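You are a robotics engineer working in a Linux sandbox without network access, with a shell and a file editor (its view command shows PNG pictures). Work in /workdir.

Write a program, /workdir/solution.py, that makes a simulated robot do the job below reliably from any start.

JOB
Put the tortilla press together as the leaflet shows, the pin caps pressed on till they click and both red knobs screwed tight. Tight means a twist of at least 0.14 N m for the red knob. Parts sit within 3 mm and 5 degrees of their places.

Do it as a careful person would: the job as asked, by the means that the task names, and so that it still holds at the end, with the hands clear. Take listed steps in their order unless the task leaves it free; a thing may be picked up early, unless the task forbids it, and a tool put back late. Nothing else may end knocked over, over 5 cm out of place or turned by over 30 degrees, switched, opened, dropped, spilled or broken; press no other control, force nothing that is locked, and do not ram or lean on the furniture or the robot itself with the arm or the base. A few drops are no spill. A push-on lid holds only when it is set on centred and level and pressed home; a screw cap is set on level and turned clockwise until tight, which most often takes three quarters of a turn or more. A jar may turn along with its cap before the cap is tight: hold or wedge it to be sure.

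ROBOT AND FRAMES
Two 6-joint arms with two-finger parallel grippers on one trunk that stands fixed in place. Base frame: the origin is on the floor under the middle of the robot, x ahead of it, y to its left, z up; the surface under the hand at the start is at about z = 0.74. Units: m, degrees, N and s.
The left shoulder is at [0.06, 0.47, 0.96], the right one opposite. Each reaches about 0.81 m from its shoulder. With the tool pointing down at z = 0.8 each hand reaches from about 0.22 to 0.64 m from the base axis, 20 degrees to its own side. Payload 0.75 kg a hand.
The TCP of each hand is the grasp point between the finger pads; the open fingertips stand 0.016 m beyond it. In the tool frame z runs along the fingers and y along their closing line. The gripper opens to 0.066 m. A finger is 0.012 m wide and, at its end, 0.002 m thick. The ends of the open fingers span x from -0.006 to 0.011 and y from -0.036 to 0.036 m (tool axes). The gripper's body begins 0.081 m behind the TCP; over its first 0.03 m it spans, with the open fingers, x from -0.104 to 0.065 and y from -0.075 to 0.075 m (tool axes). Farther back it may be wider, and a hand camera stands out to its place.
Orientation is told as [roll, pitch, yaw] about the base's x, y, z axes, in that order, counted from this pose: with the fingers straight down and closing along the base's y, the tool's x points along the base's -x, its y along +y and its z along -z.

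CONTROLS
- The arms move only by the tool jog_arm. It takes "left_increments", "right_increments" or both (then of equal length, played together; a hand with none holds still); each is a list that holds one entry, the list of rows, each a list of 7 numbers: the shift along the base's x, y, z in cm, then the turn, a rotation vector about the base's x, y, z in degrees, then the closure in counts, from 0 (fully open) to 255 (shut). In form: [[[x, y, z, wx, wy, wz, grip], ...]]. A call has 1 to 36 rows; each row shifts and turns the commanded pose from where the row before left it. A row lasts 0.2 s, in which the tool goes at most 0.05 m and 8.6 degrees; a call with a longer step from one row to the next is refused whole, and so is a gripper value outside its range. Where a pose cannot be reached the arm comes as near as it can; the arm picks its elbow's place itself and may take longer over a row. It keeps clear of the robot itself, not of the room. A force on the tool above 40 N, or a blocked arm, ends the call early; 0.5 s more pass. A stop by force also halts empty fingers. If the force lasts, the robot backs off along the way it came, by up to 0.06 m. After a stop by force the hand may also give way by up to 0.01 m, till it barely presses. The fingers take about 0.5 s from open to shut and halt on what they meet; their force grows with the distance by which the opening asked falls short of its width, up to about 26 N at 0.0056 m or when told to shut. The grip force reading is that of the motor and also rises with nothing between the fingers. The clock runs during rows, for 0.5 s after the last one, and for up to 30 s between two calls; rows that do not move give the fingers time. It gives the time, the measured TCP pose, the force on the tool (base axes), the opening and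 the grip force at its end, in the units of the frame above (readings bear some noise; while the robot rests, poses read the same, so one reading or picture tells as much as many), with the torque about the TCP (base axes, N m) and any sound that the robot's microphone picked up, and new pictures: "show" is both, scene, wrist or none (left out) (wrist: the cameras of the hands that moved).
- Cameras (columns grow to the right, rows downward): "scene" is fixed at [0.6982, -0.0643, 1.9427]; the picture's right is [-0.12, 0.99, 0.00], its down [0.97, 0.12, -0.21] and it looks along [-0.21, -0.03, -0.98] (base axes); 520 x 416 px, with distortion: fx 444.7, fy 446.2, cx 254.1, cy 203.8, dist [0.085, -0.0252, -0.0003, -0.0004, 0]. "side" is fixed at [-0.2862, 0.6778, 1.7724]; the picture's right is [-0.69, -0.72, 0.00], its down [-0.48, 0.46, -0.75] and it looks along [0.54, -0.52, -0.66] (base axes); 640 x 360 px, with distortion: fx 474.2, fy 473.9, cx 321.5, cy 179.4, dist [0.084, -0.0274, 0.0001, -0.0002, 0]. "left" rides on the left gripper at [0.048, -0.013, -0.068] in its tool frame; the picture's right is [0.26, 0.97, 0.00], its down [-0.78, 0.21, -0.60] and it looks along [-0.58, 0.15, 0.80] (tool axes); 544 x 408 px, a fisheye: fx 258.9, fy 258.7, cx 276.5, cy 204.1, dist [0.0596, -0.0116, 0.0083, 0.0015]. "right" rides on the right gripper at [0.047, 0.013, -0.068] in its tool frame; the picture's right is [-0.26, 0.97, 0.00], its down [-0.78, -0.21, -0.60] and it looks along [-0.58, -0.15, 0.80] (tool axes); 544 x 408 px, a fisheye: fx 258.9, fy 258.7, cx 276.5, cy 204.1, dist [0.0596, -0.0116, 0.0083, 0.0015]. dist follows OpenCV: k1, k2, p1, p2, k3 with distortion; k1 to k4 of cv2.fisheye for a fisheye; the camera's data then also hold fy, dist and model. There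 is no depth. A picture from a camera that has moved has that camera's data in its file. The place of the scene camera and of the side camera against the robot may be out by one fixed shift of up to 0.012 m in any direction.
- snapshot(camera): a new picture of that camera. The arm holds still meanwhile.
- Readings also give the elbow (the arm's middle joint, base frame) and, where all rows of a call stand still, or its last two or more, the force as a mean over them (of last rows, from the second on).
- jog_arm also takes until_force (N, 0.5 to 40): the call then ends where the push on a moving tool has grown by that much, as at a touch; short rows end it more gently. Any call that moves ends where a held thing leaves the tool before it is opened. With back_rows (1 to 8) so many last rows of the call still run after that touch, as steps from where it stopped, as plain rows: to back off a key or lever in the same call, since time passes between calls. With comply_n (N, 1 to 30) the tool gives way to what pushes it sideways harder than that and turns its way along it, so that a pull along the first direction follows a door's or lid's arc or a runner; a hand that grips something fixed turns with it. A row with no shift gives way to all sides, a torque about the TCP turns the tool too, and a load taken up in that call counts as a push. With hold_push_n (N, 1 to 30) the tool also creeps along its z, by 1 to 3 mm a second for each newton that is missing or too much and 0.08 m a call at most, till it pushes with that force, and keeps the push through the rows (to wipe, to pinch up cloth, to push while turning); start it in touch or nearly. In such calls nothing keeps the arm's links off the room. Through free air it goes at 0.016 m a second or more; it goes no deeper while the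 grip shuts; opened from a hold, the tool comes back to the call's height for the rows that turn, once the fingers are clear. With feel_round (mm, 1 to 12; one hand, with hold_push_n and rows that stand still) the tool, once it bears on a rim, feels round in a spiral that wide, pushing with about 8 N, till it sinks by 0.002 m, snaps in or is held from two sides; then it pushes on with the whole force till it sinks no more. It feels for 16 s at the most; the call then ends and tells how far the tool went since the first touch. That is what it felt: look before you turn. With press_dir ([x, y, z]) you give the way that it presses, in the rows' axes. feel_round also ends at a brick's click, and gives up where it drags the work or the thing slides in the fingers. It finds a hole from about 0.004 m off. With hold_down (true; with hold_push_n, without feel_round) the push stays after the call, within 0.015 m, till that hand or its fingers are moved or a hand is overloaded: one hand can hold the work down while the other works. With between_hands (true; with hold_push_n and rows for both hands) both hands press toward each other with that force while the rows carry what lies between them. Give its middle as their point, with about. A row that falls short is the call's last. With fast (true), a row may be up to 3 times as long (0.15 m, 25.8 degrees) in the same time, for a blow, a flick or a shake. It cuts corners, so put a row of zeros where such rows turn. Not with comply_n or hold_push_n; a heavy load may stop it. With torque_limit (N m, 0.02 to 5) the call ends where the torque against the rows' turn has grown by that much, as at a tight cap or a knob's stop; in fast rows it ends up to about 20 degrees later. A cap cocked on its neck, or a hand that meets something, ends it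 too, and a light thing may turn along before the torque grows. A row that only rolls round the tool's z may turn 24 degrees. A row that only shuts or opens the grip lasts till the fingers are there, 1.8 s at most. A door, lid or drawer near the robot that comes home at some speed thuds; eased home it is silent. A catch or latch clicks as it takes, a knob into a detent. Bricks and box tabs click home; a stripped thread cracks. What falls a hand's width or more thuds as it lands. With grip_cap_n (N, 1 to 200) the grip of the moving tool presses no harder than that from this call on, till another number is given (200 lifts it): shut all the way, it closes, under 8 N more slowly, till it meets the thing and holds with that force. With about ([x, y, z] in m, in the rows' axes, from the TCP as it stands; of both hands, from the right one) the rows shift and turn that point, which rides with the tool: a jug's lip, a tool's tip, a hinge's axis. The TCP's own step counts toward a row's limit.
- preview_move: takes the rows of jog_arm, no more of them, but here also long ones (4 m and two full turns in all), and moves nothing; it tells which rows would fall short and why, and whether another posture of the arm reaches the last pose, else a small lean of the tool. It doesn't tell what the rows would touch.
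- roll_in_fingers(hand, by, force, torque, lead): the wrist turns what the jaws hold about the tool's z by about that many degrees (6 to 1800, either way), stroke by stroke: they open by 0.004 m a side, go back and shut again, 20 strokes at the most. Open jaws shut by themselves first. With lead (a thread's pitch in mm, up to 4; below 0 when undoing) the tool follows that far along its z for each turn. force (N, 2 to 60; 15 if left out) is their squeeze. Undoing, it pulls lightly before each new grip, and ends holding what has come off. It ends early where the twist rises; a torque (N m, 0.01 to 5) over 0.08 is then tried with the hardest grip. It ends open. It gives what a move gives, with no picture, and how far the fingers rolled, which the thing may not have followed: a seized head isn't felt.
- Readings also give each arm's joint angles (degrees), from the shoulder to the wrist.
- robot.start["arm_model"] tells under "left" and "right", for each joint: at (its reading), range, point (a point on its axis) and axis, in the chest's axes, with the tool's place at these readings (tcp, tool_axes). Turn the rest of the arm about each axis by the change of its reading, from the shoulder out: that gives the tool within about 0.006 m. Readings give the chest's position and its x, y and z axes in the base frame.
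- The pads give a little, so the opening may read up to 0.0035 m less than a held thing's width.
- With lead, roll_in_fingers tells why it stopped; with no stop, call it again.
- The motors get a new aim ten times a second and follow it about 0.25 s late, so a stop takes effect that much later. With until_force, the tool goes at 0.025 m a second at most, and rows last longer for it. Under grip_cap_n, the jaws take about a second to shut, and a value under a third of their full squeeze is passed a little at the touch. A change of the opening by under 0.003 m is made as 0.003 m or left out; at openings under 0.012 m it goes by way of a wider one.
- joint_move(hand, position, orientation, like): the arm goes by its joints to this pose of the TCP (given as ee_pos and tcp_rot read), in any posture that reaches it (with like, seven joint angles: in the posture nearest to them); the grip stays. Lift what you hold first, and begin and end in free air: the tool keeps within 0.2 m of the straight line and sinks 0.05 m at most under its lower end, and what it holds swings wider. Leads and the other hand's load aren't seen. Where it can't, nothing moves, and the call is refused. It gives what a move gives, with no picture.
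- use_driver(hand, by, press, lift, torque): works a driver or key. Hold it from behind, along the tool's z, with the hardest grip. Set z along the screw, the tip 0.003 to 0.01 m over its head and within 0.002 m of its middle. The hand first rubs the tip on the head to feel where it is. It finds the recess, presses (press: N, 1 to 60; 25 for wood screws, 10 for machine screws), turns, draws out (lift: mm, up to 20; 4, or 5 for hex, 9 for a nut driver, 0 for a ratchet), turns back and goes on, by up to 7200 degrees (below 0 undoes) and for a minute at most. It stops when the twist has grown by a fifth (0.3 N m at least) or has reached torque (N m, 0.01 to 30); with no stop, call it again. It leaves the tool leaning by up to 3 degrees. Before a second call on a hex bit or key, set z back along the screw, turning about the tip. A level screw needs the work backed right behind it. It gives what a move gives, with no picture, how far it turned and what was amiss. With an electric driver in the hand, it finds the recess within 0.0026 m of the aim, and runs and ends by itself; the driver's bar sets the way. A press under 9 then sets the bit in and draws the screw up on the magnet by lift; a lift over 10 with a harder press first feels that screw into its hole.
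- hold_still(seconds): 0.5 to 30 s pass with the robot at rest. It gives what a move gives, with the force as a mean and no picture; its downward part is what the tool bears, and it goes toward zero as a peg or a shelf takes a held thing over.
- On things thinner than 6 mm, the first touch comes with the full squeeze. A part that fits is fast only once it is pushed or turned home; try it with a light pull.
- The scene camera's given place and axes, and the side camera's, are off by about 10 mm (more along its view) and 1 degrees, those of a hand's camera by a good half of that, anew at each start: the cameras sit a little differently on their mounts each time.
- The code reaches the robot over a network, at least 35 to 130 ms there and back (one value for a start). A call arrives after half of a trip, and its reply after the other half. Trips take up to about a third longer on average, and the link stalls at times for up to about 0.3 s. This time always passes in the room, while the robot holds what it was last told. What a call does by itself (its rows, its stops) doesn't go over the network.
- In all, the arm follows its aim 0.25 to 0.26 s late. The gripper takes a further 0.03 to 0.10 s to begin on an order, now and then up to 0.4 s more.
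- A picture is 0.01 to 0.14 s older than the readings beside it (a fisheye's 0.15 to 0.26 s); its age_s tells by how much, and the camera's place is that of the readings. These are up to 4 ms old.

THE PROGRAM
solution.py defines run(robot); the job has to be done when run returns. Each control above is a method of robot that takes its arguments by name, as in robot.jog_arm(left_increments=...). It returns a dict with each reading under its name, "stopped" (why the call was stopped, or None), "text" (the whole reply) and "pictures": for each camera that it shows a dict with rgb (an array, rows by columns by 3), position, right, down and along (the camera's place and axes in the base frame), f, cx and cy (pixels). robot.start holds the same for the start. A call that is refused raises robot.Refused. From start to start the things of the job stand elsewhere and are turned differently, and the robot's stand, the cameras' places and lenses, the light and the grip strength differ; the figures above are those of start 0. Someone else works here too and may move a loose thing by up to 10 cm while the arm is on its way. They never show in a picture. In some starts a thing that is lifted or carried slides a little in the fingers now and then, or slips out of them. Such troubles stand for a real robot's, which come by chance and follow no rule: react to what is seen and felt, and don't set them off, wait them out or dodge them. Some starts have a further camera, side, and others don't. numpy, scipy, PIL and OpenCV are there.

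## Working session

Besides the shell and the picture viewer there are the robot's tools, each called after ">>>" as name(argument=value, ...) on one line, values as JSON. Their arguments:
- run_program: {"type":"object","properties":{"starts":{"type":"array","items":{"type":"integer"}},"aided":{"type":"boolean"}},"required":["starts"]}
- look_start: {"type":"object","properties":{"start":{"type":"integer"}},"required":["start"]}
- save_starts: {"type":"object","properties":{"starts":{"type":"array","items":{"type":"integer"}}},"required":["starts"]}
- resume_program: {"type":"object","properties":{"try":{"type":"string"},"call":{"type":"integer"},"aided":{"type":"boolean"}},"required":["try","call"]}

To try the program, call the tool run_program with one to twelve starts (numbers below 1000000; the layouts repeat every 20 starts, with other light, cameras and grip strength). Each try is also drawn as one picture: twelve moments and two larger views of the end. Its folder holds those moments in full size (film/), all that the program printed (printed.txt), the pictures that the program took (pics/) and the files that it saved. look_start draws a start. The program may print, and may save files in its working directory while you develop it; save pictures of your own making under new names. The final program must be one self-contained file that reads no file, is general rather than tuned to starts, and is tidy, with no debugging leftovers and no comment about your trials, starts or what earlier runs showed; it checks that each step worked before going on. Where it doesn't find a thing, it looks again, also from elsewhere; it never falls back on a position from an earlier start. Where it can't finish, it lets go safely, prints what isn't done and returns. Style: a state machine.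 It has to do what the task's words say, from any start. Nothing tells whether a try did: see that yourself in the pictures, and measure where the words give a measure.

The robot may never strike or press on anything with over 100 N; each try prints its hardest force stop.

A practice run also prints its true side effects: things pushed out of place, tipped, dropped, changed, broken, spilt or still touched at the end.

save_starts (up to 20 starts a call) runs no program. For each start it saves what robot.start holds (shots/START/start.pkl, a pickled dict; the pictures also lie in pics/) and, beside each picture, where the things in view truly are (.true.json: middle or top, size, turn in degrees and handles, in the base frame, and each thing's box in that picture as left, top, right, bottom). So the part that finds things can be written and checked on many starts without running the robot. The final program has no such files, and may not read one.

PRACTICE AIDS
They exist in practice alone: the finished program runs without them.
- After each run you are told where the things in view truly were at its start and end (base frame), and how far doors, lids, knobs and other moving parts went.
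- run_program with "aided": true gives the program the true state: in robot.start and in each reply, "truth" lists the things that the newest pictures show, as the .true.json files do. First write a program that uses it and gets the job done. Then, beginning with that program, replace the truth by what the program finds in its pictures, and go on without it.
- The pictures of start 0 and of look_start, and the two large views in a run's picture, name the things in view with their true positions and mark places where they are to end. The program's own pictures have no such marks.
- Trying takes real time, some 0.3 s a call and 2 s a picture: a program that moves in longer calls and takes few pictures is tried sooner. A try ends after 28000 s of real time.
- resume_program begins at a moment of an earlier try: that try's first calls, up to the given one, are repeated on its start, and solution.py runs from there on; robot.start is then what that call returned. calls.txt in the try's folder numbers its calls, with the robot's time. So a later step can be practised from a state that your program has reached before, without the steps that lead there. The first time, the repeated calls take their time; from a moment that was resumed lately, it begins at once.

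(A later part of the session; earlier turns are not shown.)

```bash
cd /workdir && cat src/c_vision.py src/d_world.py
```

```text
# ---------------------------------------------------------------- pictures

def ramp(value, low, high):
    return np.clip((value - low) / (high - low), 0, 1)


def sample(image, uv):
    uv = uv.astype(np.float32)
    return cv2.remap(image, uv[..., 0], uv[..., 1], cv2.INTER_LINEAR, borderMode=cv2.BORDER_CONSTANT)


class Picture:
    """One camera picture with the robot's state at that time. Colours are judged against the tablecloth's."""

    def __init__(self, camera, data, state, tone=None):
        self.camera, self.state = camera, state
        self.focal, self.centre = np.float32([[data["f"], data["fy"]], [data["cx"], data["cy"]]])
        self.dist, self.fisheye = data["dist"], data["model"] == "fisheye"
        self.raw = data["rgb"]
        self.size = np.array(self.raw.shape[1::-1])
        self.tone, self.maps = tone, None

    def develop(self):
        """Work out the smoothed picture and how much each pixel looks like each colour."""
        if self.maps:
            return
        rgb = cv2.GaussianBlur(self.raw.astype(np.float32), (0, 0), 0.65)
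        log = np.log(rgb + 6)
        red, yellow = log[..., 0] - log[..., 1], log[..., 1] - log[..., 2]
        if self.tone is None:
            cloth = (red < 0.02) & (yellow < 0.1) & (rgb[..., 1] > 70)
        else:
            cloth = (np.abs(red - self.tone[0]) < 0.07) & (np.abs(yellow - self.tone[1]) < 0.09) & (rgb[..., 1] > 70)
        if cloth.sum() > (50 if self.tone is None else 8000):
            self.tone = [float(np.median(v[cloth])) for v in (red, yellow, rgb[..., 1])]
        self.tone = self.tone or [-0.15, -0.08, 170.0]
        red, yellow, light = red - self.tone[0], yellow - self.tone[1], rgb.max(2) / self.tone[2]
        lit = ramp(light, 0.07, 0.14)
        scarlet = ramp(red - 0.8 * np.maximum(yellow - 0.2, 0), 0.6, 0.85) * lit
        green = ramp(yellow - 2 * red, 0.35, 0.6) * ramp(-red, -0.06, 0.06) * lit
        warmth = red + 0.3 * np.minimum(yellow, red) - 0.14 * ramp(-light, -0.45, -0.25)
        wood = ramp(warmth, 0.24, 0.37) * (1 - ramp(red, 0.9, 1.1)) * lit
        paper = ramp(red, 0.09, 0.15) * ramp(-red, -0.34, -0.27) * ramp(-yellow, -0.33, -0.26) * ramp(light, 0.55, 0.7)
        cloth = ramp(-red, -0.2, -0.1) * (1 - green) * ramp(light, 0.25, 0.4)
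        self.maps = [wood, scarlet, green, paper, np.ones_like(wood), cloth]
        self.rgb = rgb * (170 / self.tone[2])
        self.valid = np.zeros_like(wood)
        self.valid[2:-2, 2:-2] = 1
        if self.fisheye:
            rows, columns = np.indices(wood.shape)
            self.valid *= np.hypot(columns - self.centre[0], rows - self.centre[1]) < 0.525 * self.size[0]

    def shelve(self):
        self.maps = self.rgb = self.valid = None

    def project(self, points):
        """Pixels of points given in the camera's frame."""
        x, y, z = points[..., 0], points[..., 1], points[..., 2]
        k, r = self.dist, np.hypot(x, y) + 1e-9
        if self.fisheye:
            t = np.minimum(np.arctan2(r, z), 1.7)
            s = t * t
            gain = t * (1 + s * (k[0] + s * (k[1] + s * (k[2] + s * k[3])))) / r
        else:
            t = np.minimum(r / np.maximum(z, 1e-3), 1.2)
            gain = t * (1 + t * t * (k[0] + t * t * k[1])) / r
        return points[..., :2] * gain[..., None] * self.focal + self.centre

    def shows(self, uv):
        inside = np.all((uv > 2) & (uv < self.size - 3), -1)
        return inside & (norm(uv - self.centre, axis=-1) < 0.52 * self.size[0]) if self.fisheye else inside

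    def silhouette(self, shape, C):
        mask = np.zeros(self.raw.shape[:2], np.uint8)
        for piece in shape.pieces:
            if len(piece) < 40:
                piece = np.vstack([(piece[:, None] * w + piece * (1 - w)).reshape(-1, 3) for w in (0.25, 0.5)])
            uv = self.project(apply(C, piece)).astype(np.float32)
            if not np.all(np.abs(uv - self.size / 2) < self.size * 0.62, 1).any():
                continue
            cv2.fillConvexPoly(mask, np.round(cv2.convexHull(uv) * 8).astype(np.int32), 1, shift=3)
        return mask


def cast_all(scene, rays):
    """Distance to the first of the (shape, pose) pairs that each ray from the camera meets, and its index."""
    best, who = np.full(len(rays), np.inf), np.full(len(rays), -1)
    for k, (shape, C) in enumerate(scene):
        to = apply(C, shape.bound[:3])
        near = np.flatnonzero(to @ to - np.maximum(rays @ to, 0) ** 2 < shape.bound[3] ** 2)
        if len(near):
            t = shape.cast(-C[:3, 3] @ C[:3, :3], rays[near] @ C[:3, :3])
            closer = t < best[near]
            best[near[closer]], who[near[closer]] = t[closer], k
    return best, who


class Edges:
    """The edges of a shape that should show in a picture, each with the brightness steps found across it."""

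    def __init__(self, picture, shape, C, others, spacing=3.0, limit=450):
        self.picture, self.shape = picture, shape
        origin = -C[:3, 3] @ C[:3, :3]
        sight = shape.P - origin
        far = norm(sight, axis=1)
        sight /= far[:, None]
        a, b = np.sum(sight * shape.A, 1), np.sum(sight * shape.B, 1)
        rim = (a < 0) != (b < 0)
        length = picture.focal[0] * shape.step / far * np.sqrt(np.maximum(1 - np.sum(sight * shape.T, 1) ** 2, 0))
        use = (rim | ((np.maximum(a, b) < -0.12) & ~shape.smooth)) & (shape.rank < length / spacing)
        use[use] = picture.shows(picture.project(apply(C, shape.P[use])))
        use = np.flatnonzero(use)
        use = np.sort(use[np.argsort(shape.rank[use] / length[use])[:2 * limit]])
        out = unit(shape.A[use] + shape.B[use])
        along = np.where(shape.smooth[use, None], unit(np.cross(out, sight[use])), shape.T[use])
        side = unit(np.cross(along, sight[use]))
        side *= np.where(np.sum(side * out, 1) < 0, -1, 1)[:, None]
        points, side = apply(C, shape.P[use]), side @ C[:3, :3].T
        pixel = far[use, None] / picture.focal[0]
        clear = shape.cast(origin, unit(shape.P[use] + 2e-4 * out - origin)) > far[use] - 5e-4
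        scene = [(shape, C)] + others
        outer, behind = cast_all(scene, unit(points + 1.5 * pixel * side))
        inner = cast_all(others, unit(points - 1.5 * pixel * side))[0]
        keep = clear & (inner > far[use] - 0.001) & ((outer > far[use] - 0.002) | (behind == 0))
        keep &= np.cumsum(keep) * 0.618034 % 1 < limit / max(keep.sum(), 1)
        alike = np.array([s.material == shape.material for s, _ in scene] + [False])
        self.index, self.side = use[keep], side[keep]
        self.points, self.rim = shape.P[self.index], rim[self.index]
        self.colour, self.mark = shape.colour[self.index], shape.mark[self.index]
        self.free = self.rim & (behind[keep] < 0) & ~self.mark
        self.strong = self.rim & ~self.mark & (~alike[behind[keep]] | (self.colour != WOOD) & (behind[keep] > 0))
        self.along = along[keep] @ C[:3, :3].T
        self.count = len(self.index)

    def linearise(self, C):
        points = apply(C, self.points)
        uv = self.picture.project(points)
        slope = np.stack([(self.picture.project(points + 1e-6 * e) - uv) * 1e6 for e in np.eye(3)], 2)
        tangent = unit(np.einsum("nij,nj->ni", slope, self.along))
        normal = np.c_[-tangent[:, 1], tangent[:, 0]]
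        normal *= np.where(np.einsum("ni,nij,nj->n", normal, slope, self.side) < 0, -1, 1)[:, None]
        push = np.einsum("ni,nij->nj", normal, slope)
        self.uv, self.normal, self.tangent = uv, normal, tangent
        self.J = np.c_[push, np.cross(points - C[:3, 3], push)]

    def scan(self, reach, keep=4):
        """Find the likeliest steps within `reach` pixels to either side of each edge point."""
        picture = self.picture
        step = 0.5 if reach < 12 else 1.0
        offsets = np.arange(-math.ceil(reach) - 4, math.ceil(reach) + 4.01, step)
        grid = self.uv[:, None] + offsets[None, :, None] * self.normal[:, None]
        rgb = sum(sample(picture.rgb, grid + k * self.tangent[:, None]) for k in (-1.2, 0, 1.2)) / 3
        own = np.zeros(grid.shape[:2], np.float32)
        for colour in np.unique(self.colour):
            own[self.colour == colour] = sample(picture.maps[colour], grid[self.colour == colour])
        cloth, valid = sample(picture.maps[CLOTH], grid), sample(picture.valid, grid)
        one = round(1 / step)

        def at(values, shift):
            return values[:, 3 * one + shift:values.shape[1] - 3 * one + shift]

        def change(shift):
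            after, before = at(rgb, shift + one), at(rgb, shift - one)
            return norm(after - before, axis=2), after + before

        (left, _), (rise, level), (right, _) = change(-1), change(0), change(1)
        contrast = rise / np.sqrt(ramp(level.mean(2), -20, 240))
        inside = np.maximum(at(own, -2 * one), at(own, -3 * one))
        plausible = np.where(self.mark[:, None], 1, 0.1 + 0.9 * np.where(self.rim[:, None], inside,
                                                                         np.maximum(inside, at(own, 2 * one))))
        outside = np.maximum(at(cloth, 2 * one), at(cloth, 3 * one))
        weight = np.where(self.free[:, None], 0.45 + 0.55 * outside, np.where(self.strong, 0.8, 0.5)[:, None])
        weight = weight * plausible * ramp(contrast, 5, 24) * (rise >= np.maximum(left, right)) * (at(valid, 0) > 0.99)
        best = np.argsort(-weight, axis=1)[:, :keep]
        left, rise, right, self.weight = (np.take_along_axis(v, best, 1) for v in (left, rise, right, weight))
        shift = np.clip((left - right) / np.minimum(left - 2 * rise + right, -1e-6) / 2, -0.5, 0.5)
        self.offset = offsets[best + 3 * one] + shift * step
        self.seen = valid[:, len(offsets) // 2] > 0.99

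    def search(self, cover, reach, rng):
        """The twist within the given covariance that lays the edges on the most steps."""
        root = np.linalg.cholesky(cover + 1e-14 * np.eye(6))
        thin = slice(None, None, 1 + self.count // 160)
        G, offset, weight = self.J[thin] @ root, self.offset[thin], self.weight[thin]
        values, axes = np.linalg.eigh(G.T @ G / len(G))
        tries, blur = rng.normal(size=(1200, 6)) * 1.3, max(reach / 5, 0.8)
        tries[0] = 0
        while True:
            bins = np.arange(-reach - blur, reach + 1.5 * blur, blur / 2)
            table = (weight[:, None] * np.exp(-0.5 * ((bins[:, None] - offset[:, None]) / blur) ** 2)).max(2)
            table[:, [0, -1]] = 0
            cells = np.clip(np.rint((tries @ G.T - bins[0]) / (blur / 2)), 0, len(bins) - 1).astype(int)
            score = table[np.arange(len(G)), cells].mean(1) - 0.004 * np.sum(tries * tries, 1)
            elite = tries[np.argsort(-score)[:12]]
            if blur < 0.85:
                return root @ elite[0]
            scale = np.minimum(0.6 * blur / np.sqrt(np.maximum(values, 1e-9)), 0.7)
            tries = np.vstack([elite, np.repeat(elite, 50, 0) + (rng.normal(size=(600, 6)) * scale) @ axes.T])
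            blur = max(blur * 0.65, 0.8)

    def settle(self, start, cover, before):
        """Robust least squares from the twist `start`; `before` is how far the pose has left its prior already."""
        prior, d = np.linalg.inv(cover + 1e-14 * np.eye(6)), start
        J = np.c_[self.J, self.rim]
        for width in (1.6, 1.2, 1.0, 0.9):
            miss = self.offset - (self.J @ d)[:, None]
            fit = self.weight / (1 + (miss / width) ** 2) ** 2
            pick = np.argmax(fit, 1)[:, None]
            self.miss, w, self.found = (np.take_along_axis(v, pick, 1)[:, 0] for v in (miss, fit, self.weight))
            w = w * 5 / max(1, w.sum() / 40)
            H, g = J.T @ (w[:, None] * J), J.T @ (w * self.miss)
            swell = H[:6, 6] / (H[6, 6] + 1 / 0.25 ** 2)
            H, g = H[:6, :6] - np.outer(swell, H[6, :6]), g[:6] - swell * g[6]
            move = np.linalg.solve(H + prior, g - prior @ (before + d))
            d, g = d + move, g - H @ move
        self.H, self.g = H, g
        self.good = (np.abs(self.miss) < 1.1) * ramp(self.found, 0.1, 0.4)
        judged = self.strong & self.seen
        self.support = float(judged.sum())
        self.quality = float(self.good[judged].sum() / max(self.support, 1))
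        return d


def fit_shape(picture, shape, C, cover, others, rng):
    """Fit a shape's pose C in the camera's frame, known within `cover`. Returns the pose and its edges, or None."""
    start, edges = C, None
    for attempt in range(4):
        edges = Edges(picture, shape, C, others)
        if edges.strong.sum() < 8:
            return None
        edges.linearise(C)
        scatter = math.sqrt(np.percentile(np.einsum("ni,ij,nj->n", edges.J, cover, edges.J), 85))
        reach = min(3 * scatter + 1.5, 70) if attempt == 0 else min(3 * scatter + 1.5, 2.5 + 0.25 * moved)
        edges.scan(reach, 4 if reach < 15 else 7)
        shrink = min(1.0, reach / (3 * scatter)) ** 2
        guess = edges.search(cover * shrink, reach, rng) if reach > 3 else np.zeros(6)
        d = edges.settle(guess, cover, twist_to(start, C))
        C, moved = nudged(C, d), np.percentile(np.abs(edges.J @ d), 90)
        if moved < 2.5:
            break
    return C, edges


def mark_contrast(picture, shape, C, scene):
    """How clearly the shape's holes look dark and its studs grey, summed over those in view."""
    total = 0.0
    marks = [(centre, normal, 2.8, 9.0, True) for centre, normal, _, _ in shape.holes]
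    marks += [(np.append(v.mean(0)[:2], v[:, 2].min() + 0.002) * 1000, Z, 1.0, 8.0, False)
              for v, colour in zip(shape.pieces, shape.colours) if colour == OTHER]
    for centre, normal, inner, outer, hole in marks:
        ring = unit(lathe([(0, 1)], int(np.argmax(np.abs(normal))), sides=8))
        points = apply(C, (centre + np.vstack([ring * inner, ring * outer])) / 1000)
        far, uv = norm(points, axis=1), picture.project(points)
        facing = -unit(points[0]) @ C[:3, :3] @ normal
        pixels = picture.focal[0] * (0.007 * facing if hole else 0.004) / far[0]
        if pixels > 2 and picture.shows(uv).all() and (cast_all(scene, unit(points))[0] > far - 0.003).all():
            rgb = sample(picture.rgb, uv[None])[0] + 10
            value = rgb.max(1) if hole else rgb[:, 0] / rgb[:, 2]
            total += min(pixels / 5, 1) * (1 - value[:8].mean() / np.median(value[8:]))
    return total


# ---------------------------------------------------------------- what is where

def sigmas(mm, degrees):
    return np.r_[np.broadcast_to(mm, 3) / 1000, np.radians(np.broadcast_to(degrees, 3))]


def cross_matrix(v):
    return np.array([[0, -v[2], v[1]], [v[2], 0, -v[0]], [-v[1], v[0], 0]])


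SIDES = ("left", "right")
STATES = 6 * 26
JOINT_OFFSETS = np.radians([1.0, 0.6, 0.7, 2.8, 2.0, 3.0])
HAND_PLAY = sigmas(0.5, 0.2)


class Node:
    """A frame with an uncertain pose in its parent's frame; it owns six states of the filter."""

    def __init__(self, slot, parent, local):
        self.states, self.parent, self.local = slice(6 * slot, 6 * slot + 6), parent, local

    def pose(self):
        return self.parent.pose() @ self.local if self.parent else self.local

    def correct(self, local, change):
        self.local = nudged(local, change)

    def jacobian(self, point):
        J = self.parent.jacobian(point) if self.parent else np.zeros((6, STATES))
        R = self.parent.pose()[:3, :3] if self.parent else np.eye(3)
        lever = cross_matrix(self.pose()[:3, 3] - point)
        J[:, self.states] = np.block([[R, lever @ R], [np.zeros((3, 3)), R]])
        return J


class Flange(Node):
    """The tool where the joint readings and their unknown offsets put it."""

    def __init__(self, slot, chain):
        super().__init__(slot, None, np.zeros(6))
        self.chain, self.q, self.cached = chain, None, None

    def read(self, q):
        self.q, self.cached = q, None

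    def pose(self):
        if self.cached is None:
            self.cached = self.chain.pose(self.q + self.local)
        return self.cached

    def correct(self, local, change):
        self.local, self.cached = local + change, None

    def jacobian(self, point):
        J = np.zeros((6, STATES))
        J[:, self.states] = self.chain.jacobian(self.q + self.local, point)
        return J


class Part(Node):
    def __init__(self, slot, kind):
        super().__init__(slot, None, np.eye(4))
        self.kind, self.shape, self.known = kind, SHAPES[kind], False
        self.doubt, self.certainty = 0, 0.0


class World:
    """One Kalman filter over the arms' offsets, the cameras' places and the parts' poses."""

    KINDS = ("leaflet", "base", "plate", "lever", "rest", "tall", "tall", "short", "short",
             "pin", "pin", "knob", "knob", "cap", "cap")

    def __init__(self, start):
        self.rng = np.random.default_rng(0)
        self.P = np.zeros((STATES, STATES))
        slots = itertools.count()
        chest = np.array(start["chest position"])
        self.chains = {s: Chain(start["arm_model"][s], chest) for s in SIDES}
        self.flanges = {s: Flange(next(slots), self.chains[s]) for s in SIDES}
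        self.hands = {s: Node(next(slots), self.flanges[s], np.eye(4)) for s in SIDES}
        self.state, self.tones, self.cameras = None, {}, {}
        self.set_state(self.read_state(start))
        for name, data in start["pictures"].items():
            axes = Rotation.from_matrix(np.c_[data["right"], data["down"], data["along"]])
            given = frame(data["position"], axes.as_matrix())
            if name in SIDES:
                given = inv(self.flanges[name].pose()) @ given
            self.cameras[name] = Node(next(slots), self.hands.get(name), given)
        self.parts = [Part(next(slots), kind) for kind in self.KINDS]
        self.nodes = [*self.flanges.values(), *self.hands.values(), *self.cameras.values(), *self.parts]
        self.doubt_calibration()

    def of_kind(self, kind):
        return [p for p in self.parts if p.kind == kind]

    def read_state(self, reply):
        state = {}
        for s in SIDES:
            R = Rotation.from_euler("xyz", reply[s + "_tcp_rot"], degrees=True).as_matrix() @ TOOL_DOWN
            state[s] = (self.chains[s].read(reply[s + "_joint angles"], frame(reply[s + "_ee_pos"], R)),
                        reply[s + "_opening"])
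        return state

    def set_state(self, state):
        """Take over joint readings. The farther an arm has moved, the less is known of its hand's play."""
        for s in SIDES:
            moved = np.abs(state[s][0] - self.state[s][0]).max() if self.state else 1.0
            kept, hand = math.exp(-moved / 0.25), self.hands[s]
            self.flanges[s].read(state[s][0])
            hand.local = nudged(np.eye(4), kept * twist_to(np.eye(4), hand.local))
            self.P[hand.states] *= kept
            self.P[:, hand.states] *= kept
            self.loosen(hand, HAND_PLAY * math.sqrt(1 - kept ** 2))
        self.state = state

    def loosen(self, node, sigma):
        """Add uncertainty: six standard deviations, or a covariance."""
        self.P[node.states, node.states] += np.diag(sigma ** 2) if sigma.ndim == 1 else sigma

    def reset(self, node, sigma):
        self.P[node.states] = self.P[:, node.states] = 0
        self.loosen(node, sigma)

    def put(self, part, parent, local, sigma):
        part.parent, part.local, part.known, part.doubt = parent, local, True, 0
        self.reset(part, sigma)

    def doubt_calibration(self):
        for s in SIDES:
            self.reset(self.flanges[s], JOINT_OFFSETS)
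        for name, camera in self.cameras.items():
            R = camera.local[:3, :3]
            shift, tilt = ((4, 4, 9), 0.7) if name in SIDES else ((12, 12, 20), 1.2)
            axes = np.kron(np.eye(2), R) * sigmas(shift, tilt)
            self.reset(camera, axes @ axes.T)

    def picture(self, camera, data):
        picture = Picture(camera, data, self.state, self.tones.get(camera))
        picture.develop()
        self.tones[camera] = picture.tone
        return picture

    def posture(self, side):
        return self.flanges[side].q + self.flanges[side].local

    def arm_shapes(self, side):
        hand, half = self.hands[side].pose(), self.state[side][1] / 2
        chain, q = self.chains[side], self.posture(side)
        links = ((chain.shoulder, q[1] + chain.bend), (chain.links(q)[1], q[1] + q[2]))
        return ([(PALM, hand)] + [(f, hand @ frame(Y * half * s)) for f, s in zip(FINGERS, (1, -1))]
                + [(LINK, frame(at, spin(2, q[0]) @ spin(1, pitch))) for at, pitch in links])

    def scene_from(self, camera, without=()):
        """All known shapes with their poses in a camera's frame."""
        view = inv(self.cameras[camera].pose())
        things = [(p.shape, p.pose()) for p in self.parts if p.known and p not in without]
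        for side in SIDES:
            things += self.arm_shapes(side)[side == camera:]
        return [(shape, view @ T) for shape, T in things]

    def relation(self, camera, part):
        """A part's pose in a camera's frame, and how it changes with the states."""
        eye, T = self.cameras[camera].pose(), part.pose()
        J = part.jacobian(T[:3, 3]) - self.cameras[camera].jacobian(T[:3, 3])
        return inv(eye) @ T, np.kron(np.eye(2), eye[:3, :3].T) @ J

    def measure(self, picture, part):
        C, A = self.relation(picture.camera, part)
        if not picture.shows(picture.project(apply(C, part.shape.skin))).any():
            return None
        far = norm(apply(C, part.shape.bound[:3]))
        floor = np.diag(sigmas(0.1 + 0.8 * far, 0.1) ** 2)
        cover = A @ self.P @ A.T + floor
        fit = fit_shape(picture, part.shape, C, cover, self.scene_from(picture.camera, [part]), self.rng)
        if fit is None:
            return None
        found, edges = fit
        soften = np.linalg.inv(np.eye(6) + edges.H @ floor)
        edges.H, edges.g, edges.pose = soften @ edges.H, soften @ edges.g, found
        pull = edges.H @ twist_to(C, found) + edges.g
        shift = cover @ np.linalg.solve(np.eye(6) + edges.H @ cover, pull)
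        edges.surprise = math.sqrt(max(shift @ np.linalg.solve(cover, shift), 0))
        return edges

    def absorb(self, camera, part, edges):
        """Iterated Kalman update with one fitted pose."""
        before, change = [n.local for n in self.nodes], np.zeros(STATES)
        for _ in range(4):
            C, A = self.relation(camera, part)
            gain = self.P @ A.T @ np.linalg.inv(np.eye(6) + edges.H @ A @ self.P @ A.T)
            step = gain @ (edges.H @ (twist_to(C, edges.pose) + A @ change) + edges.g) - change
            change += step
            for node, local in zip(self.nodes, before):
                node.correct(local, change[node.states])
            if np.abs(step).max() < 0.004:
                break
        self.P -= gain @ edges.H @ A @ self.P
        self.P = (self.P + self.P.T) / 2

    def check_direction(self, picture, part):
        """Gather what the holes and studs tell about which end is which; turn the part round if it is wrong."""
        flip = frame(R=turn(Z, 180))
        C, scene = self.relation(picture.camera, part)[0], self.scene_from(picture.camera, [part])
        part.certainty += mark_contrast(picture, part.shape, C, scene)
        part.certainty -= mark_contrast(picture, part.shape, C @ flip, scene)
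        if part.certainty < 0:
            part.local, part.certainty = part.local @ flip, -part.certainty

    def observe(self, picture, parts):
        """Fit these parts in a picture and learn from the good fits. Returns the fits by part."""
        fits = {}
        for part in parts:
            edges = self.measure(picture, part) if part.known else None
            if edges:
                edges.taken = edges.quality > 0.55 and edges.support >= 10 and edges.surprise < 6
                if edges.taken:
                    self.absorb(picture.camera, part, edges)
                    part.doubt = 0
                elif edges.support >= 10 and edges.quality < 0.4:
                    part.doubt += 1
                fits[part] = edges
        return fits
```

```bash
cd /workdir && cat src/e_search.py src/f_motion.py src/dev_log.py
```

```text
# ---------------------------------------------------------------- finding parts

def lying(height, axis, degrees):
    return frame((0, 0, height / 1000), turn(axis, degrees))


RESTS = {kind: [np.eye(4)] for kind in SHAPES}
RESTS["cap"] = [lying(11, X, 0), lying(9, Y, 90), lying(9, Y, -90)]
RESTS["pin"] = [lying(10.6, Y, 3.8)]
RESTS["knob"] += [lying(14, Y, 105), lying(36, Y, 180)]
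RESTS["lever"] += [lying(15, X, 90), lying(15, X, -90)]
for name in ("tall", "short"):
    RESTS[name] += [lying(10, X, 90), lying(15, Y, 90)]
PIN_PLACES = [frame((-0.046, y, 0.021)) for y in (0.028, -0.028)]
TABLE_AREA = (0.18, 0.9, -0.62, 0.6)
TABLE_TOP = Shape([(block((x, y, -1), (x + 195, y + 230, 0)), OTHER)
                   for x in range(160, 930, 195) for y in range(-630, 700, 230)])


class View:
    """What speaks for and against a part of each colour at each pixel, leaving out what is explained already."""

    def __init__(self, world, picture):
        world.set_state(picture.state)
        self.picture, self.eye = picture, world.cameras[picture.camera].pose()
        self.known = picture.valid * self.cover(TABLE_TOP, frame(Z * TABLE))
        for side in SIDES:
            for shape, T in world.arm_shapes(side):
                if side != picture.camera or shape in FINGERS:
                    self.known *= 1 - self.cover(shape, T)
        maps = picture.maps
        self.against = np.maximum.reduce([maps[CLOTH]] + [0.5 * m for m in maps[:OTHER]])
        self.claims = [m.copy() for m in maps[:OTHER]]
        for part in world.parts:
            if part.known:
                self.explain(part.shape, part.pose())

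    def cover(self, shape, T):
        return cv2.dilate(self.picture.silhouette(shape, inv(self.eye) @ T), np.ones((5, 5)))

    def explain(self, shape, T):
        free = 1 - self.cover(shape, T)
        self.against = self.against * free
        for colour in range(OTHER) if PAPER in shape.colours else {WOOD, *shape.colours} - {OTHER}:
            self.claims[colour] *= free

    def votes(self, colour):
        claim = self.claims[colour]
        return (claim - self.against * (1 - claim)) * self.known


def evidence(views, shape, rest, spots, count=None):
    """For each (x, y, z, yaw): the area that the shape would explain in all views, less what speaks against it,
    the area that is judged at all, and the area that it would cover."""
    spin_z = spin(2, spots[:, 3]).astype(np.float32).swapaxes(1, 2)
    points = apply(rest, shape.skin[:count]).astype(np.float32) @ spin_z + spots[:, None, :3].astype(np.float32)
    areas = (shape.skin_area[:count] @ rest[:3, :3].T).astype(np.float32) @ spin_z
    colours, total = shape.skin_colour[:count], np.zeros((3, len(spots)))
    for view in views:
        eye = view.eye.astype(np.float32)
        sight = points - eye[:3, 3]
        facing = np.maximum(-np.einsum("nmk,nmk->nm", areas, sight), 0) / np.sqrt(np.einsum("nmk,nmk->nm", sight, sight))
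        uv = view.picture.project(sight @ eye[:3, :3])
        for colour in set(colours) - {OTHER}:
            mine = colours == colour
            votes = sample(view.maps[colour], uv[:, mine])
            total[0] += np.sum(votes * facing[:, mine], 1)
            total[1] += np.sum(np.abs(votes) * facing[:, mine], 1)
        total[2] += facing.sum(1) / len(views)
    return total


def search(views, shape, rests, area, floor, rng):
    """The pose of a shape at rest within (x0, x1, y0, y1) that explains the most: (pose, score, purity, views)."""
    for view in views:
        view.maps = {c: view.votes(c) for c in set(shape.colours) - {OTHER}}
    size = min(max(shape.bound[3] / 8, 0.005), 0.015)
    grid = np.stack(np.meshgrid(np.arange(*area[:2], size), np.arange(*area[2:], size)), -1)
    best, colour = (None, 0.0, 0.0, 0.0), shape.colours[0]
    for rest in rests:
        middle = apply(rest, np.median(shape.skin[shape.skin_colour == colour], 0))
        rest = shifted(rest, -middle * (1, 1, 0))
        seeds = np.dstack([grid, floor(grid) + middle[2]])
        votes = sum(sample(v.maps[colour], v.picture.project(apply(inv(v.eye), seeds))) for v in views)
        seeds = seeds[votes > min(0.6, 0.4 * votes.max() + 0.1)] - Z * middle[2]
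        if not len(seeds):
            continue
        turns = int(np.clip(9000 / len(seeds), 3, 24))
        spots = np.c_[np.repeat(seeds, turns, 0), spread(turns * len(seeds)) * 2 * math.pi][rng.permutation(turns * len(seeds))[:12000]]
        spots = spots[np.argsort(-evidence(views, shape, rest, spots, 24)[0])[:60]]
        spots = np.vstack([spots + (0, 0, 0, k * math.pi / 2) for k in range(4)])
        for scale in (1.0, 0.6, 0.35, 0.2, 0.0):
            score, judged, covered = evidence(views, shape, rest, spots)
            top = np.argsort(-score)[:16]
            if scale:
                noise = rng.normal(size=(240, 4)) * (size, size, 0, min(0.5, 2 * size / shape.bound[3])) * scale
                spots = np.vstack([spots[top], np.repeat(spots[top], 15, 0) + noise])
        k = top[0]
        if score[k] > best[1]:
            best = (frame(spots[k, :3], spin(2, spots[k, 3])) @ rest, score[k], score[k] / judged[k], judged[k] / covered[k])
    return best


class Finder:
    """Finds parts in a set of pictures and enters them in the world."""

    TURNS = {"plate": (0, 90, 180, 270), "tall": (0, 45, 90, 135), "short": (0, 45, 90, 135), "cap": (0, 90, 180, 270)}

    def __init__(self, world, pictures):
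        self.world, self.pictures, self.now = world, pictures, world.state
        for picture in pictures:
            picture.develop()
        self.renew()

    def renew(self):
        self.views = [View(self.world, p) for p in self.pictures]
        self.world.set_state(self.now)

    def each_picture(self):
        for picture in self.pictures:
            self.world.set_state(picture.state)
            yield picture
        self.world.set_state(self.now)

    def floor(self, xy, below):
        """Height of what a loose part would rest on: the table, or one of the broad parts below."""
        height = np.full(xy.shape[:-1], TABLE)
        for part in below:
            T, (centre, half) = part.pose(), part.shape.boxes[0]
            over = np.all(np.abs((xy - T[:2, 3]) @ T[:2, :2]) < (0.13 if part.kind == "base" else half[0], half[1]), -1)
            height = np.where(over, np.maximum(height, T[2, 3] + centre[2] + half[2]), height)
        return height

    def candidate(self, kind, area=TABLE_AREA, fallen=False):
        below = [p for p in self.world.parts if fallen and p.known and p.kind in ("base", "plate")]
        T, score, purity, seen = search(self.views, SHAPES[kind], RESTS[kind][:None if fallen else 1], area,
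                                        lambda xy: self.floor(xy, below), self.world.rng)
        note("candidate", kind, None if T is None else T[:3, 3], "%.4f %.2f %.2f" % (score, purity, seen))  #D
        return (T, score) if purity > 0.6 and seen > 0.45 else (None, 0.0)

    def judge(self, part, T):
        """How well the part's edges, and its holes and studs, would agree with all the pictures at the pose T."""
        world, total = self.world, np.zeros(2)
        turning = float(np.clip(0.5 / part.shape.bound[3], 3, 10))
        world.put(part, None, T, sigmas((3, 3, 0.4), (0.3, 0.3, 0.01 if part.kind == "knob" else turning)))
        for picture in self.each_picture():
            edges = world.measure(picture, part)
            if edges:
                total += (np.sum((edges.good - 0.5) * edges.seen * np.where(edges.strong, 1, 0.5)),
                          mark_contrast(picture, part.shape, edges.pose, world.scene_from(picture.camera, [part])))
        part.known = False
        return total

    def enter(self, parts, T):
        """Enter whichever of the parts fits best near the pose T, turned the likeliest way."""
        options = []
        for part in parts:
            middle = apply(T, part.shape.bound[:3] * (part.kind != "plate"))
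            options += [(part, turned(T, Z, a, middle)) for a in self.TURNS.get(part.kind, (0,))]
        part, T = max(options, key=lambda option: self.judge(*option) @ (1, 40))
        self.judge(part, T)
        part.known = True
        self.refine([part])
        if part.kind in ("lever", "cap"):
            part.certainty = 0.0
            for picture in self.each_picture():
                self.world.check_direction(picture, part)
        for view in self.views:
            view.explain(part.shape, part.pose())
        return part

    def refine(self, parts):
        for picture in self.each_picture():
            self.world.observe(picture, parts)

    def find(self, kinds, area=TABLE_AREA, fallen=False):
        """Find as many of the missing parts of these look-alike kinds as the pictures show."""
        while True:
            missing = list({p.kind: p for p in self.world.parts if p.kind in kinds and not p.known}.values())
            T = max([self.candidate(p.kind, area, fallen) for p in missing], key=lambda c: c[1], default=[None])[0]
            if T is None:
                return
            self.enter(missing, T)

    def find_pins_on_rest(self):
        rest = self.world.of_kind("rest")[0]
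        for pin in self.world.of_kind("pin"):
            if rest.known and not pin.known:
                places = [rest.pose() @ frame(R=turn(Z, a)) @ place for a in (0, 180) for place in PIN_PLACES]
                for view in self.views:
                    view.maps = {GREEN: view.votes(GREEN), WOOD: np.zeros_like(view.known)}
                spots = np.array([(*T[:3, 3], math.radians(heading(T[:3, 0]))) for T in places])
                score, judged, _ = evidence(self.views, pin.shape, np.eye(4), spots)
                if score.max() > 1e-4 and score.max() > 0.3 * judged[np.argmax(score)]:
                    self.enter([pin], places[np.argmax(score)])

    def find_all(self, area=TABLE_AREA, fallen=False):
        for kinds in ("leaflet", "base", "plate", "lever", "rest", "knob", "cap", "pin", "tall short"):
            if kinds == "pin":
                self.find_pins_on_rest()
            self.find(kinds.split(), area, fallen)


# ---------------------------------------------------------------- moving the arms

FULL_OPENING = 0.066
STAND = Shape([(block((-400, -700, -50), (195, 700, 45)), OTHER)])
WALL_X, WALL_Y = 0.93, -0.625


class Trouble(Exception):
    """A step didn't work; the state machine takes stock and tries again."""


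class Lost(Trouble):
    """A part isn't where it was taken to be."""


def finger_points():
    points = []
    for z in (16, 11, 5, -2, -10, -19, -29, -40, -50, -62, -75):
        back = 16 - z
        low, high = max(-3 - 0.36 * back, -27), min(7.5 + 0.25 * back, 21) + 7 * (-56 < z < -38)
        points += itertools.product(np.linspace(low, high, 3), (0.07 * max(-z, 0), min(2.3 + 0.4 * back, 27)), [z])
    return np.array(points) / 1000


FINGER_POINTS = finger_points()
BODY_BALLS = np.array([(x, y, -89, 18) for x in (-9, 7) for y in range(-63, 64, 18)]
                      + [(-8, 0, z, 36) for z in range(-115, -210, -30)]
                      + [(x, y, -81, 18) for x in (32, 51) for y in (-12, 12)]
                      + [(x, y, z, 24) for x, z in ((-88, -113), (-82, -124), (-55, -122)) for y in (-12, 12)]) / 1000


def gripper_balls(opening):
    fingers = np.vstack([(FINGER_POINTS + Y * opening / 2) * (1, side, 1) for side in (1, -1)])
    return np.vstack([np.c_[fingers, np.zeros(len(fingers))], BODY_BALLS])


def carried(T, points):
    """Points in each of an array of frames."""
    return points @ T[..., :3, :3].swapaxes(-1, -2) + T[..., None, :3, 3]


class Obstacles:
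    """Everything that one arm has to keep clear of."""

    def __init__(self, world, side, ignore=(), other_arm=True, extra=()):
        self.chain, other = world.chains[side], SIDES[side == "left"]
        hands = [world.hands[s] for s in ([side] if other_arm else SIDES)]
        self.solids = [(p.shape, p.pose()) for p in world.parts if p.known and p.parent not in hands and p not in ignore]
        self.solids += [(STAND, frame(Z * TABLE)), *extra] + world.arm_shapes(other) * other_arm

    def of_points(self, points, radii=0.0, table=True):
        """Least clearance, up to 5 cm, in each row of an array of points."""
        gap = np.minimum(np.minimum(WALL_X - points[..., 0], points[..., 1] - WALL_Y), 0.09)
        if table:
            gap = np.minimum(gap, points[..., 2] - TABLE)
        low, high = points.min((0, 1)), points.max((0, 1))
        for shape, T in self.solids:
            centre, reach = apply(T, shape.bound[:3]), shape.bound[3] + 0.07
            if norm(centre - np.clip(centre, low, high)) < reach:
                apart = points - centre
                near = np.einsum("nmk,nmk->nm", apart, apart) < reach ** 2
                gap[near] = np.minimum(gap[near], shape.distance((points[near] - T[:3, 3]) @ T[:3, :3]))
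        return np.minimum((gap - radii).min(1), 0.05)

    def of_arm(self, q, opening, load=None):
        """Clearance of the arm in each of the postures, with the points of a load in the tool's frame."""
        T, elbow, wrist = self.chain.links(q)
        balls = gripper_balls(opening)
        if load is not None:
            balls = np.vstack([balls, np.c_[load, np.zeros(len(load))]])
        forearm = wrist[:, None] + np.linspace(0.12, 1, 7)[:, None] * (elbow - wrist)[:, None]
        return self.of_points(np.hstack([carried(T, balls[:, :3]), forearm]), np.r_[balls[:, 3], [0.036] * 7])


def eased(count):
    return (1 - np.cos(np.linspace(0, math.pi, count + 1)[1:])) / 2


class Arm:
    """Moves one arm in joint space, making up for the sag and the friction of its joints."""

    SAG = np.radians([0, 0.9, 0.35, 0, 0.15, -0.1])
    SLACK = np.radians([0.14, 0.6, 0.3, 0.15, 0.2, 0.15])

    def __init__(self, rig, side):
        self.rig, self.world, self.side = rig, rig.world, side
        self.chain, self.node, self.flange = (d[side] for d in (rig.world.chains, rig.world.hands, rig.world.flanges))
        self.sign = 1 if side == "left" else -1
        self.opening, self.held = FULL_OPENING, None
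        self.home = frame((0.16, 0.3 * self.sign, 0.99), tool_axes(-35 * self.sign, 10))
        self.restart(self.flange.q)

    def restart(self, aim):
        """The robot has set the commanded pose to this posture."""
        self.aim, self.meant, self.lag, self.play = aim, aim + self.SAG, self.SAG, np.zeros(6)

    def take_stock(self):
        """In free air, what the arm falls short by is its own lag."""
        self.meant = self.flange.q
        self.lag = self.meant - self.aim + self.SLACK * self.play

    def pose(self):
        return self.node.pose()

    def posture(self):
        return self.world.posture(self.side)

    def intended(self):
        return self.chain.pose(self.meant + self.flange.local) @ self.node.local

    def solve(self, T):
        return self.chain.solve(T @ inv(self.node.local))

    def width(self):
        return self.world.state[self.side][1]

    def load(self):
        return apply(self.held.local, self.held.shape.points) if self.held else None

    def row(self, twist=np.zeros(6)):
        closure = round(255 * (1 - min(self.opening / FULL_OPENING, 1)))
        return [float(v) for v in np.r_[twist[:3] * 100, np.degrees(twist[3:])]] + [closure]

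    def rows(self, path):
        rows = []
        for q in np.array(path) - self.flange.local:
            self.play = np.clip(self.play + (q - self.meant) / 6e-4, -1, 1)
            aim = q - self.lag + self.SLACK * self.play
            aim[2] = max(aim[2], self.chain.bend + 0.1)
            twist = twist_to(self.chain.pose(self.aim), self.chain.pose(aim))
            count = math.ceil(max(norm(twist[:3]) / 0.048, norm(twist[3:]) / 0.145, 1))
            rows += [self.row(twist / count)] * count
            self.aim, self.meant = aim, q
        return rows

    def follow(self, path, free=True, **options):
        self.rig.play({self: self.rows(path)}, free, **options)

    def straight(self, T, step=0.012):
        """Postures along the straight way from where the arm is meant to be to the pose T."""
        start = self.intended()
        twist = twist_to(start, T)
        count = math.ceil(max(1.5 * norm(twist[:3]) / step, norm(twist[3:]) / (6 * step), 1))
        path = self.solve(np.array([nudged(start, twist * u) for u in eased(count)]))
        jumps = np.diff(np.vstack([self.meant + self.flange.local, path]), axis=0)
        if self.chain.margin(path).min() < -6 or np.abs(jumps).max() > 0.8:
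            raise Trouble(f"the {self.side} hand can't reach along its way")
        return path

    def line(self, T, step=0.012, free=True, **options):
        self.follow(self.straight(T, step), free, **options)

    def error(self, T, point=np.zeros(3)):
        return norm(apply(T, point) - apply(self.pose(), point)) + 0.04 * norm(twist_to(self.pose(), T)[3:])

    def settle(self, T, tolerance=0.001, point=np.zeros(3), tries=4):
        """Correct until a point in the tool's frame is where the pose T puts it."""
        for _ in range(tries):
            if self.error(T, point) < tolerance:
                break
            if self.error(T, point) > 0.03:
                raise Trouble(f"the {self.side} hand is held up")
            self.line(T)
        note("settled", self.side, _, "%.1f" % (self.error(T, point) * 1000))  #D

    def between(self, a, b):
        """Postures along the straight way in joint space, at a pace that suits the load."""
        T = self.chain.pose(np.linspace(a, b, 6))
        moves = np.array([twist_to(A, B) for A, B in zip(T, T[1:])])
        pace = 0.8 if self.held else 1.0
        size = max(norm(moves[:, :3], axis=1).max() / 0.04, norm(moves[:, 3:], axis=1).max() / 0.13) * 5
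        return a + eased(math.ceil(1.4 * max(size, np.abs(b - a).max() / 0.2) / pace) + 1)[:, None] * (b - a)

    def raised(self, q, height):
        """A posture like q with the wrist at least that high, and drawn in where it wouldn't reach."""
        T = self.chain.pose(q)
        T[2, 3] = max(T[2, 3], TABLE + height)
        wrist = T[:3, 3] - T[:3, 2] * self.chain.hand - self.chain.shoulder
        longest = math.sqrt(max(0.595 ** 2 - wrist[2] ** 2, 0.01))
        T[:2, 3] -= wrist[:2] * max(0, 1 - longest / norm(wrist[:2]))
        return np.clip(self.chain.solve(T), self.chain.LOW, self.chain.HIGH)

    def route(self, goal, opening):
        """A way in joint space that keeps clear of everything, or None."""
        start, obstacles, load = self.posture(), Obstacles(self.world, self.side), self.load()
        ends = obstacles.of_arm(np.array([start, goal]), opening, load)
        ways = [[]] + [[self.raised(start, h), self.raised(goal, h)] for h in (0.1, 0.14, 0.18, 0.22, 0.26, 0.31)]
        for _ in range(40):
            height, noise = self.world.rng.uniform(0.12, 0.32), self.world.rng.normal(size=6) * 0.3
            ways.append([self.raised(q, height) for q in (start, (start + goal) / 2 + noise, goal)])
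        for margin, vias in itertools.product((0.022, 0.008), ways):
            stops = [start, *vias, goal]
            legs = [self.between(a, b) for a, b in zip(stops, stops[1:]) if np.abs(a - b).max() > 1e-3]
            path = np.vstack([[start], *legs, [goal]])
            probe = np.vstack([path, (path[1:] + path[:-1]) / 2])
            tips = self.chain.pose(probe)[:, :3, 3]
            needed = np.min([gap - 0.001 + 0.15 * np.maximum(norm(tips - tip, axis=1) - 0.02, 0)
                             for gap, tip in zip(ends, tips[[0, len(path) - 1]])], 0)
            if np.all(obstacles.of_arm(probe, opening, load) > np.minimum(needed, margin)):
                return path[1:]
        return None

    def travel(self, T, opening=None):
        """Go to the pose T by a clear way; an empty hand takes the given opening."""
        if opening is not None and not self.held:
            self.opening = opening
        path = self.route(self.solve(T), max(self.width(), self.opening))
        if path is None:
            raise Trouble(f"no clear way for the {self.side} hand")
        self.follow(path)

    def park(self):
        if self.error(self.home) > 0.03:
            self.travel(self.home, FULL_OPENING)

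    def grip(self, opening):
        self.opening = opening
        self.rig.play({self: [self.row()] * 3}, free=False)


class Rig:
    """The link to the robot: every call's readings and pictures go into the world."""

    def __init__(self, robot):
        self.robot, self.world, self.reply = robot, World(robot.start), robot.start
        self.arms = {s: Arm(self, s) for s in SIDES}
        self.heard = ""

    def call(self, name, **arguments):
        try:
            self.reply = getattr(self.robot, name)(**arguments)
        except self.robot.Refused as refusal:
            raise Trouble(f"the robot refused {name}: {refusal}")
        self.world.set_state(self.world.read_state(self.reply))
        self.heard += str(self.reply.get("sound") or "")
        return self.reply

    def play(self, rows, free=True, **options):
        """Play rows for one arm or both."""
        count = max(len(r) for r in rows.values())
        rows = {arm: r + [arm.row()] * (count - len(r)) for arm, r in rows.items()}
        for first in range(0, count, 36):
            batch = {arm.side + "_increments": [r[first:first + 36]] for arm, r in rows.items()}
            stopped = self.call("jog_arm", **batch, **options)["stopped"]
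            if stopped:
                for arm in rows:
                    arm.restart(arm.flange.q)
                    arm.take_stock()
                raise Trouble(stopped)
        if free:
            for arm in rows:
                arm.take_stock()

    def unfold(self):
        """Bring both arms home by their joints, which also makes their commanded poses known."""
        for arm in self.arms.values():
            angles = Rotation.from_matrix(arm.home[:3, :3] @ TOOL_DOWN).as_euler("xyz", degrees=True)
            self.call("joint_move", hand=arm.side, position=arm.home[:3, 3].tolist(), orientation=angles.tolist())
            arm.restart(arm.chain.solve(arm.home))
            arm.take_stock()

    def shoot(self, *cameras):
        """New pictures, taken with the arms at rest."""
        arms = [self.arms[c] for c in cameras if c in SIDES]
        found = {}
        if arms:
            self.play({arm: [arm.row()] for arm in arms}, free=False, show="wrist")
            found.update(self.reply["pictures"])
        for camera in cameras:
            if camera not in found:
                found.update(self.robot.snapshot(camera=camera)["pictures"])
        return [self.world.picture(camera, found[camera]) for camera in cameras]


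import pickle,time,os
np.set_printoptions(precision=2,suppress=True,linewidth=200)
class Logged:
    def __init__(s,robot):
        s.note=None;s.n=0;s._r=robot;s.start=robot.start;s.Refused=robot.Refused;s.f=open('log.pkl','wb');s._put('start',{},robot.start)
    def _put(s,name,k,d):
        e=dict(d);e['pictures']={c:{**p,'rgb':cv2.imencode('.png',p['rgb'][:,:,::-1])[1]} for c,p in (d.get('pictures') or {}).items()}
        e.pop('arm_model',None) if name!='start' else None
        pickle.dump((name,k,e,s.note,time.time()),s.f);s.f.flush();s.last=d
    def __getattr__(s,name):
        def f(**k):
            d=getattr(s._r,name)(**k);s.n+=1;s._put(name,k,d);return d
        return f
```

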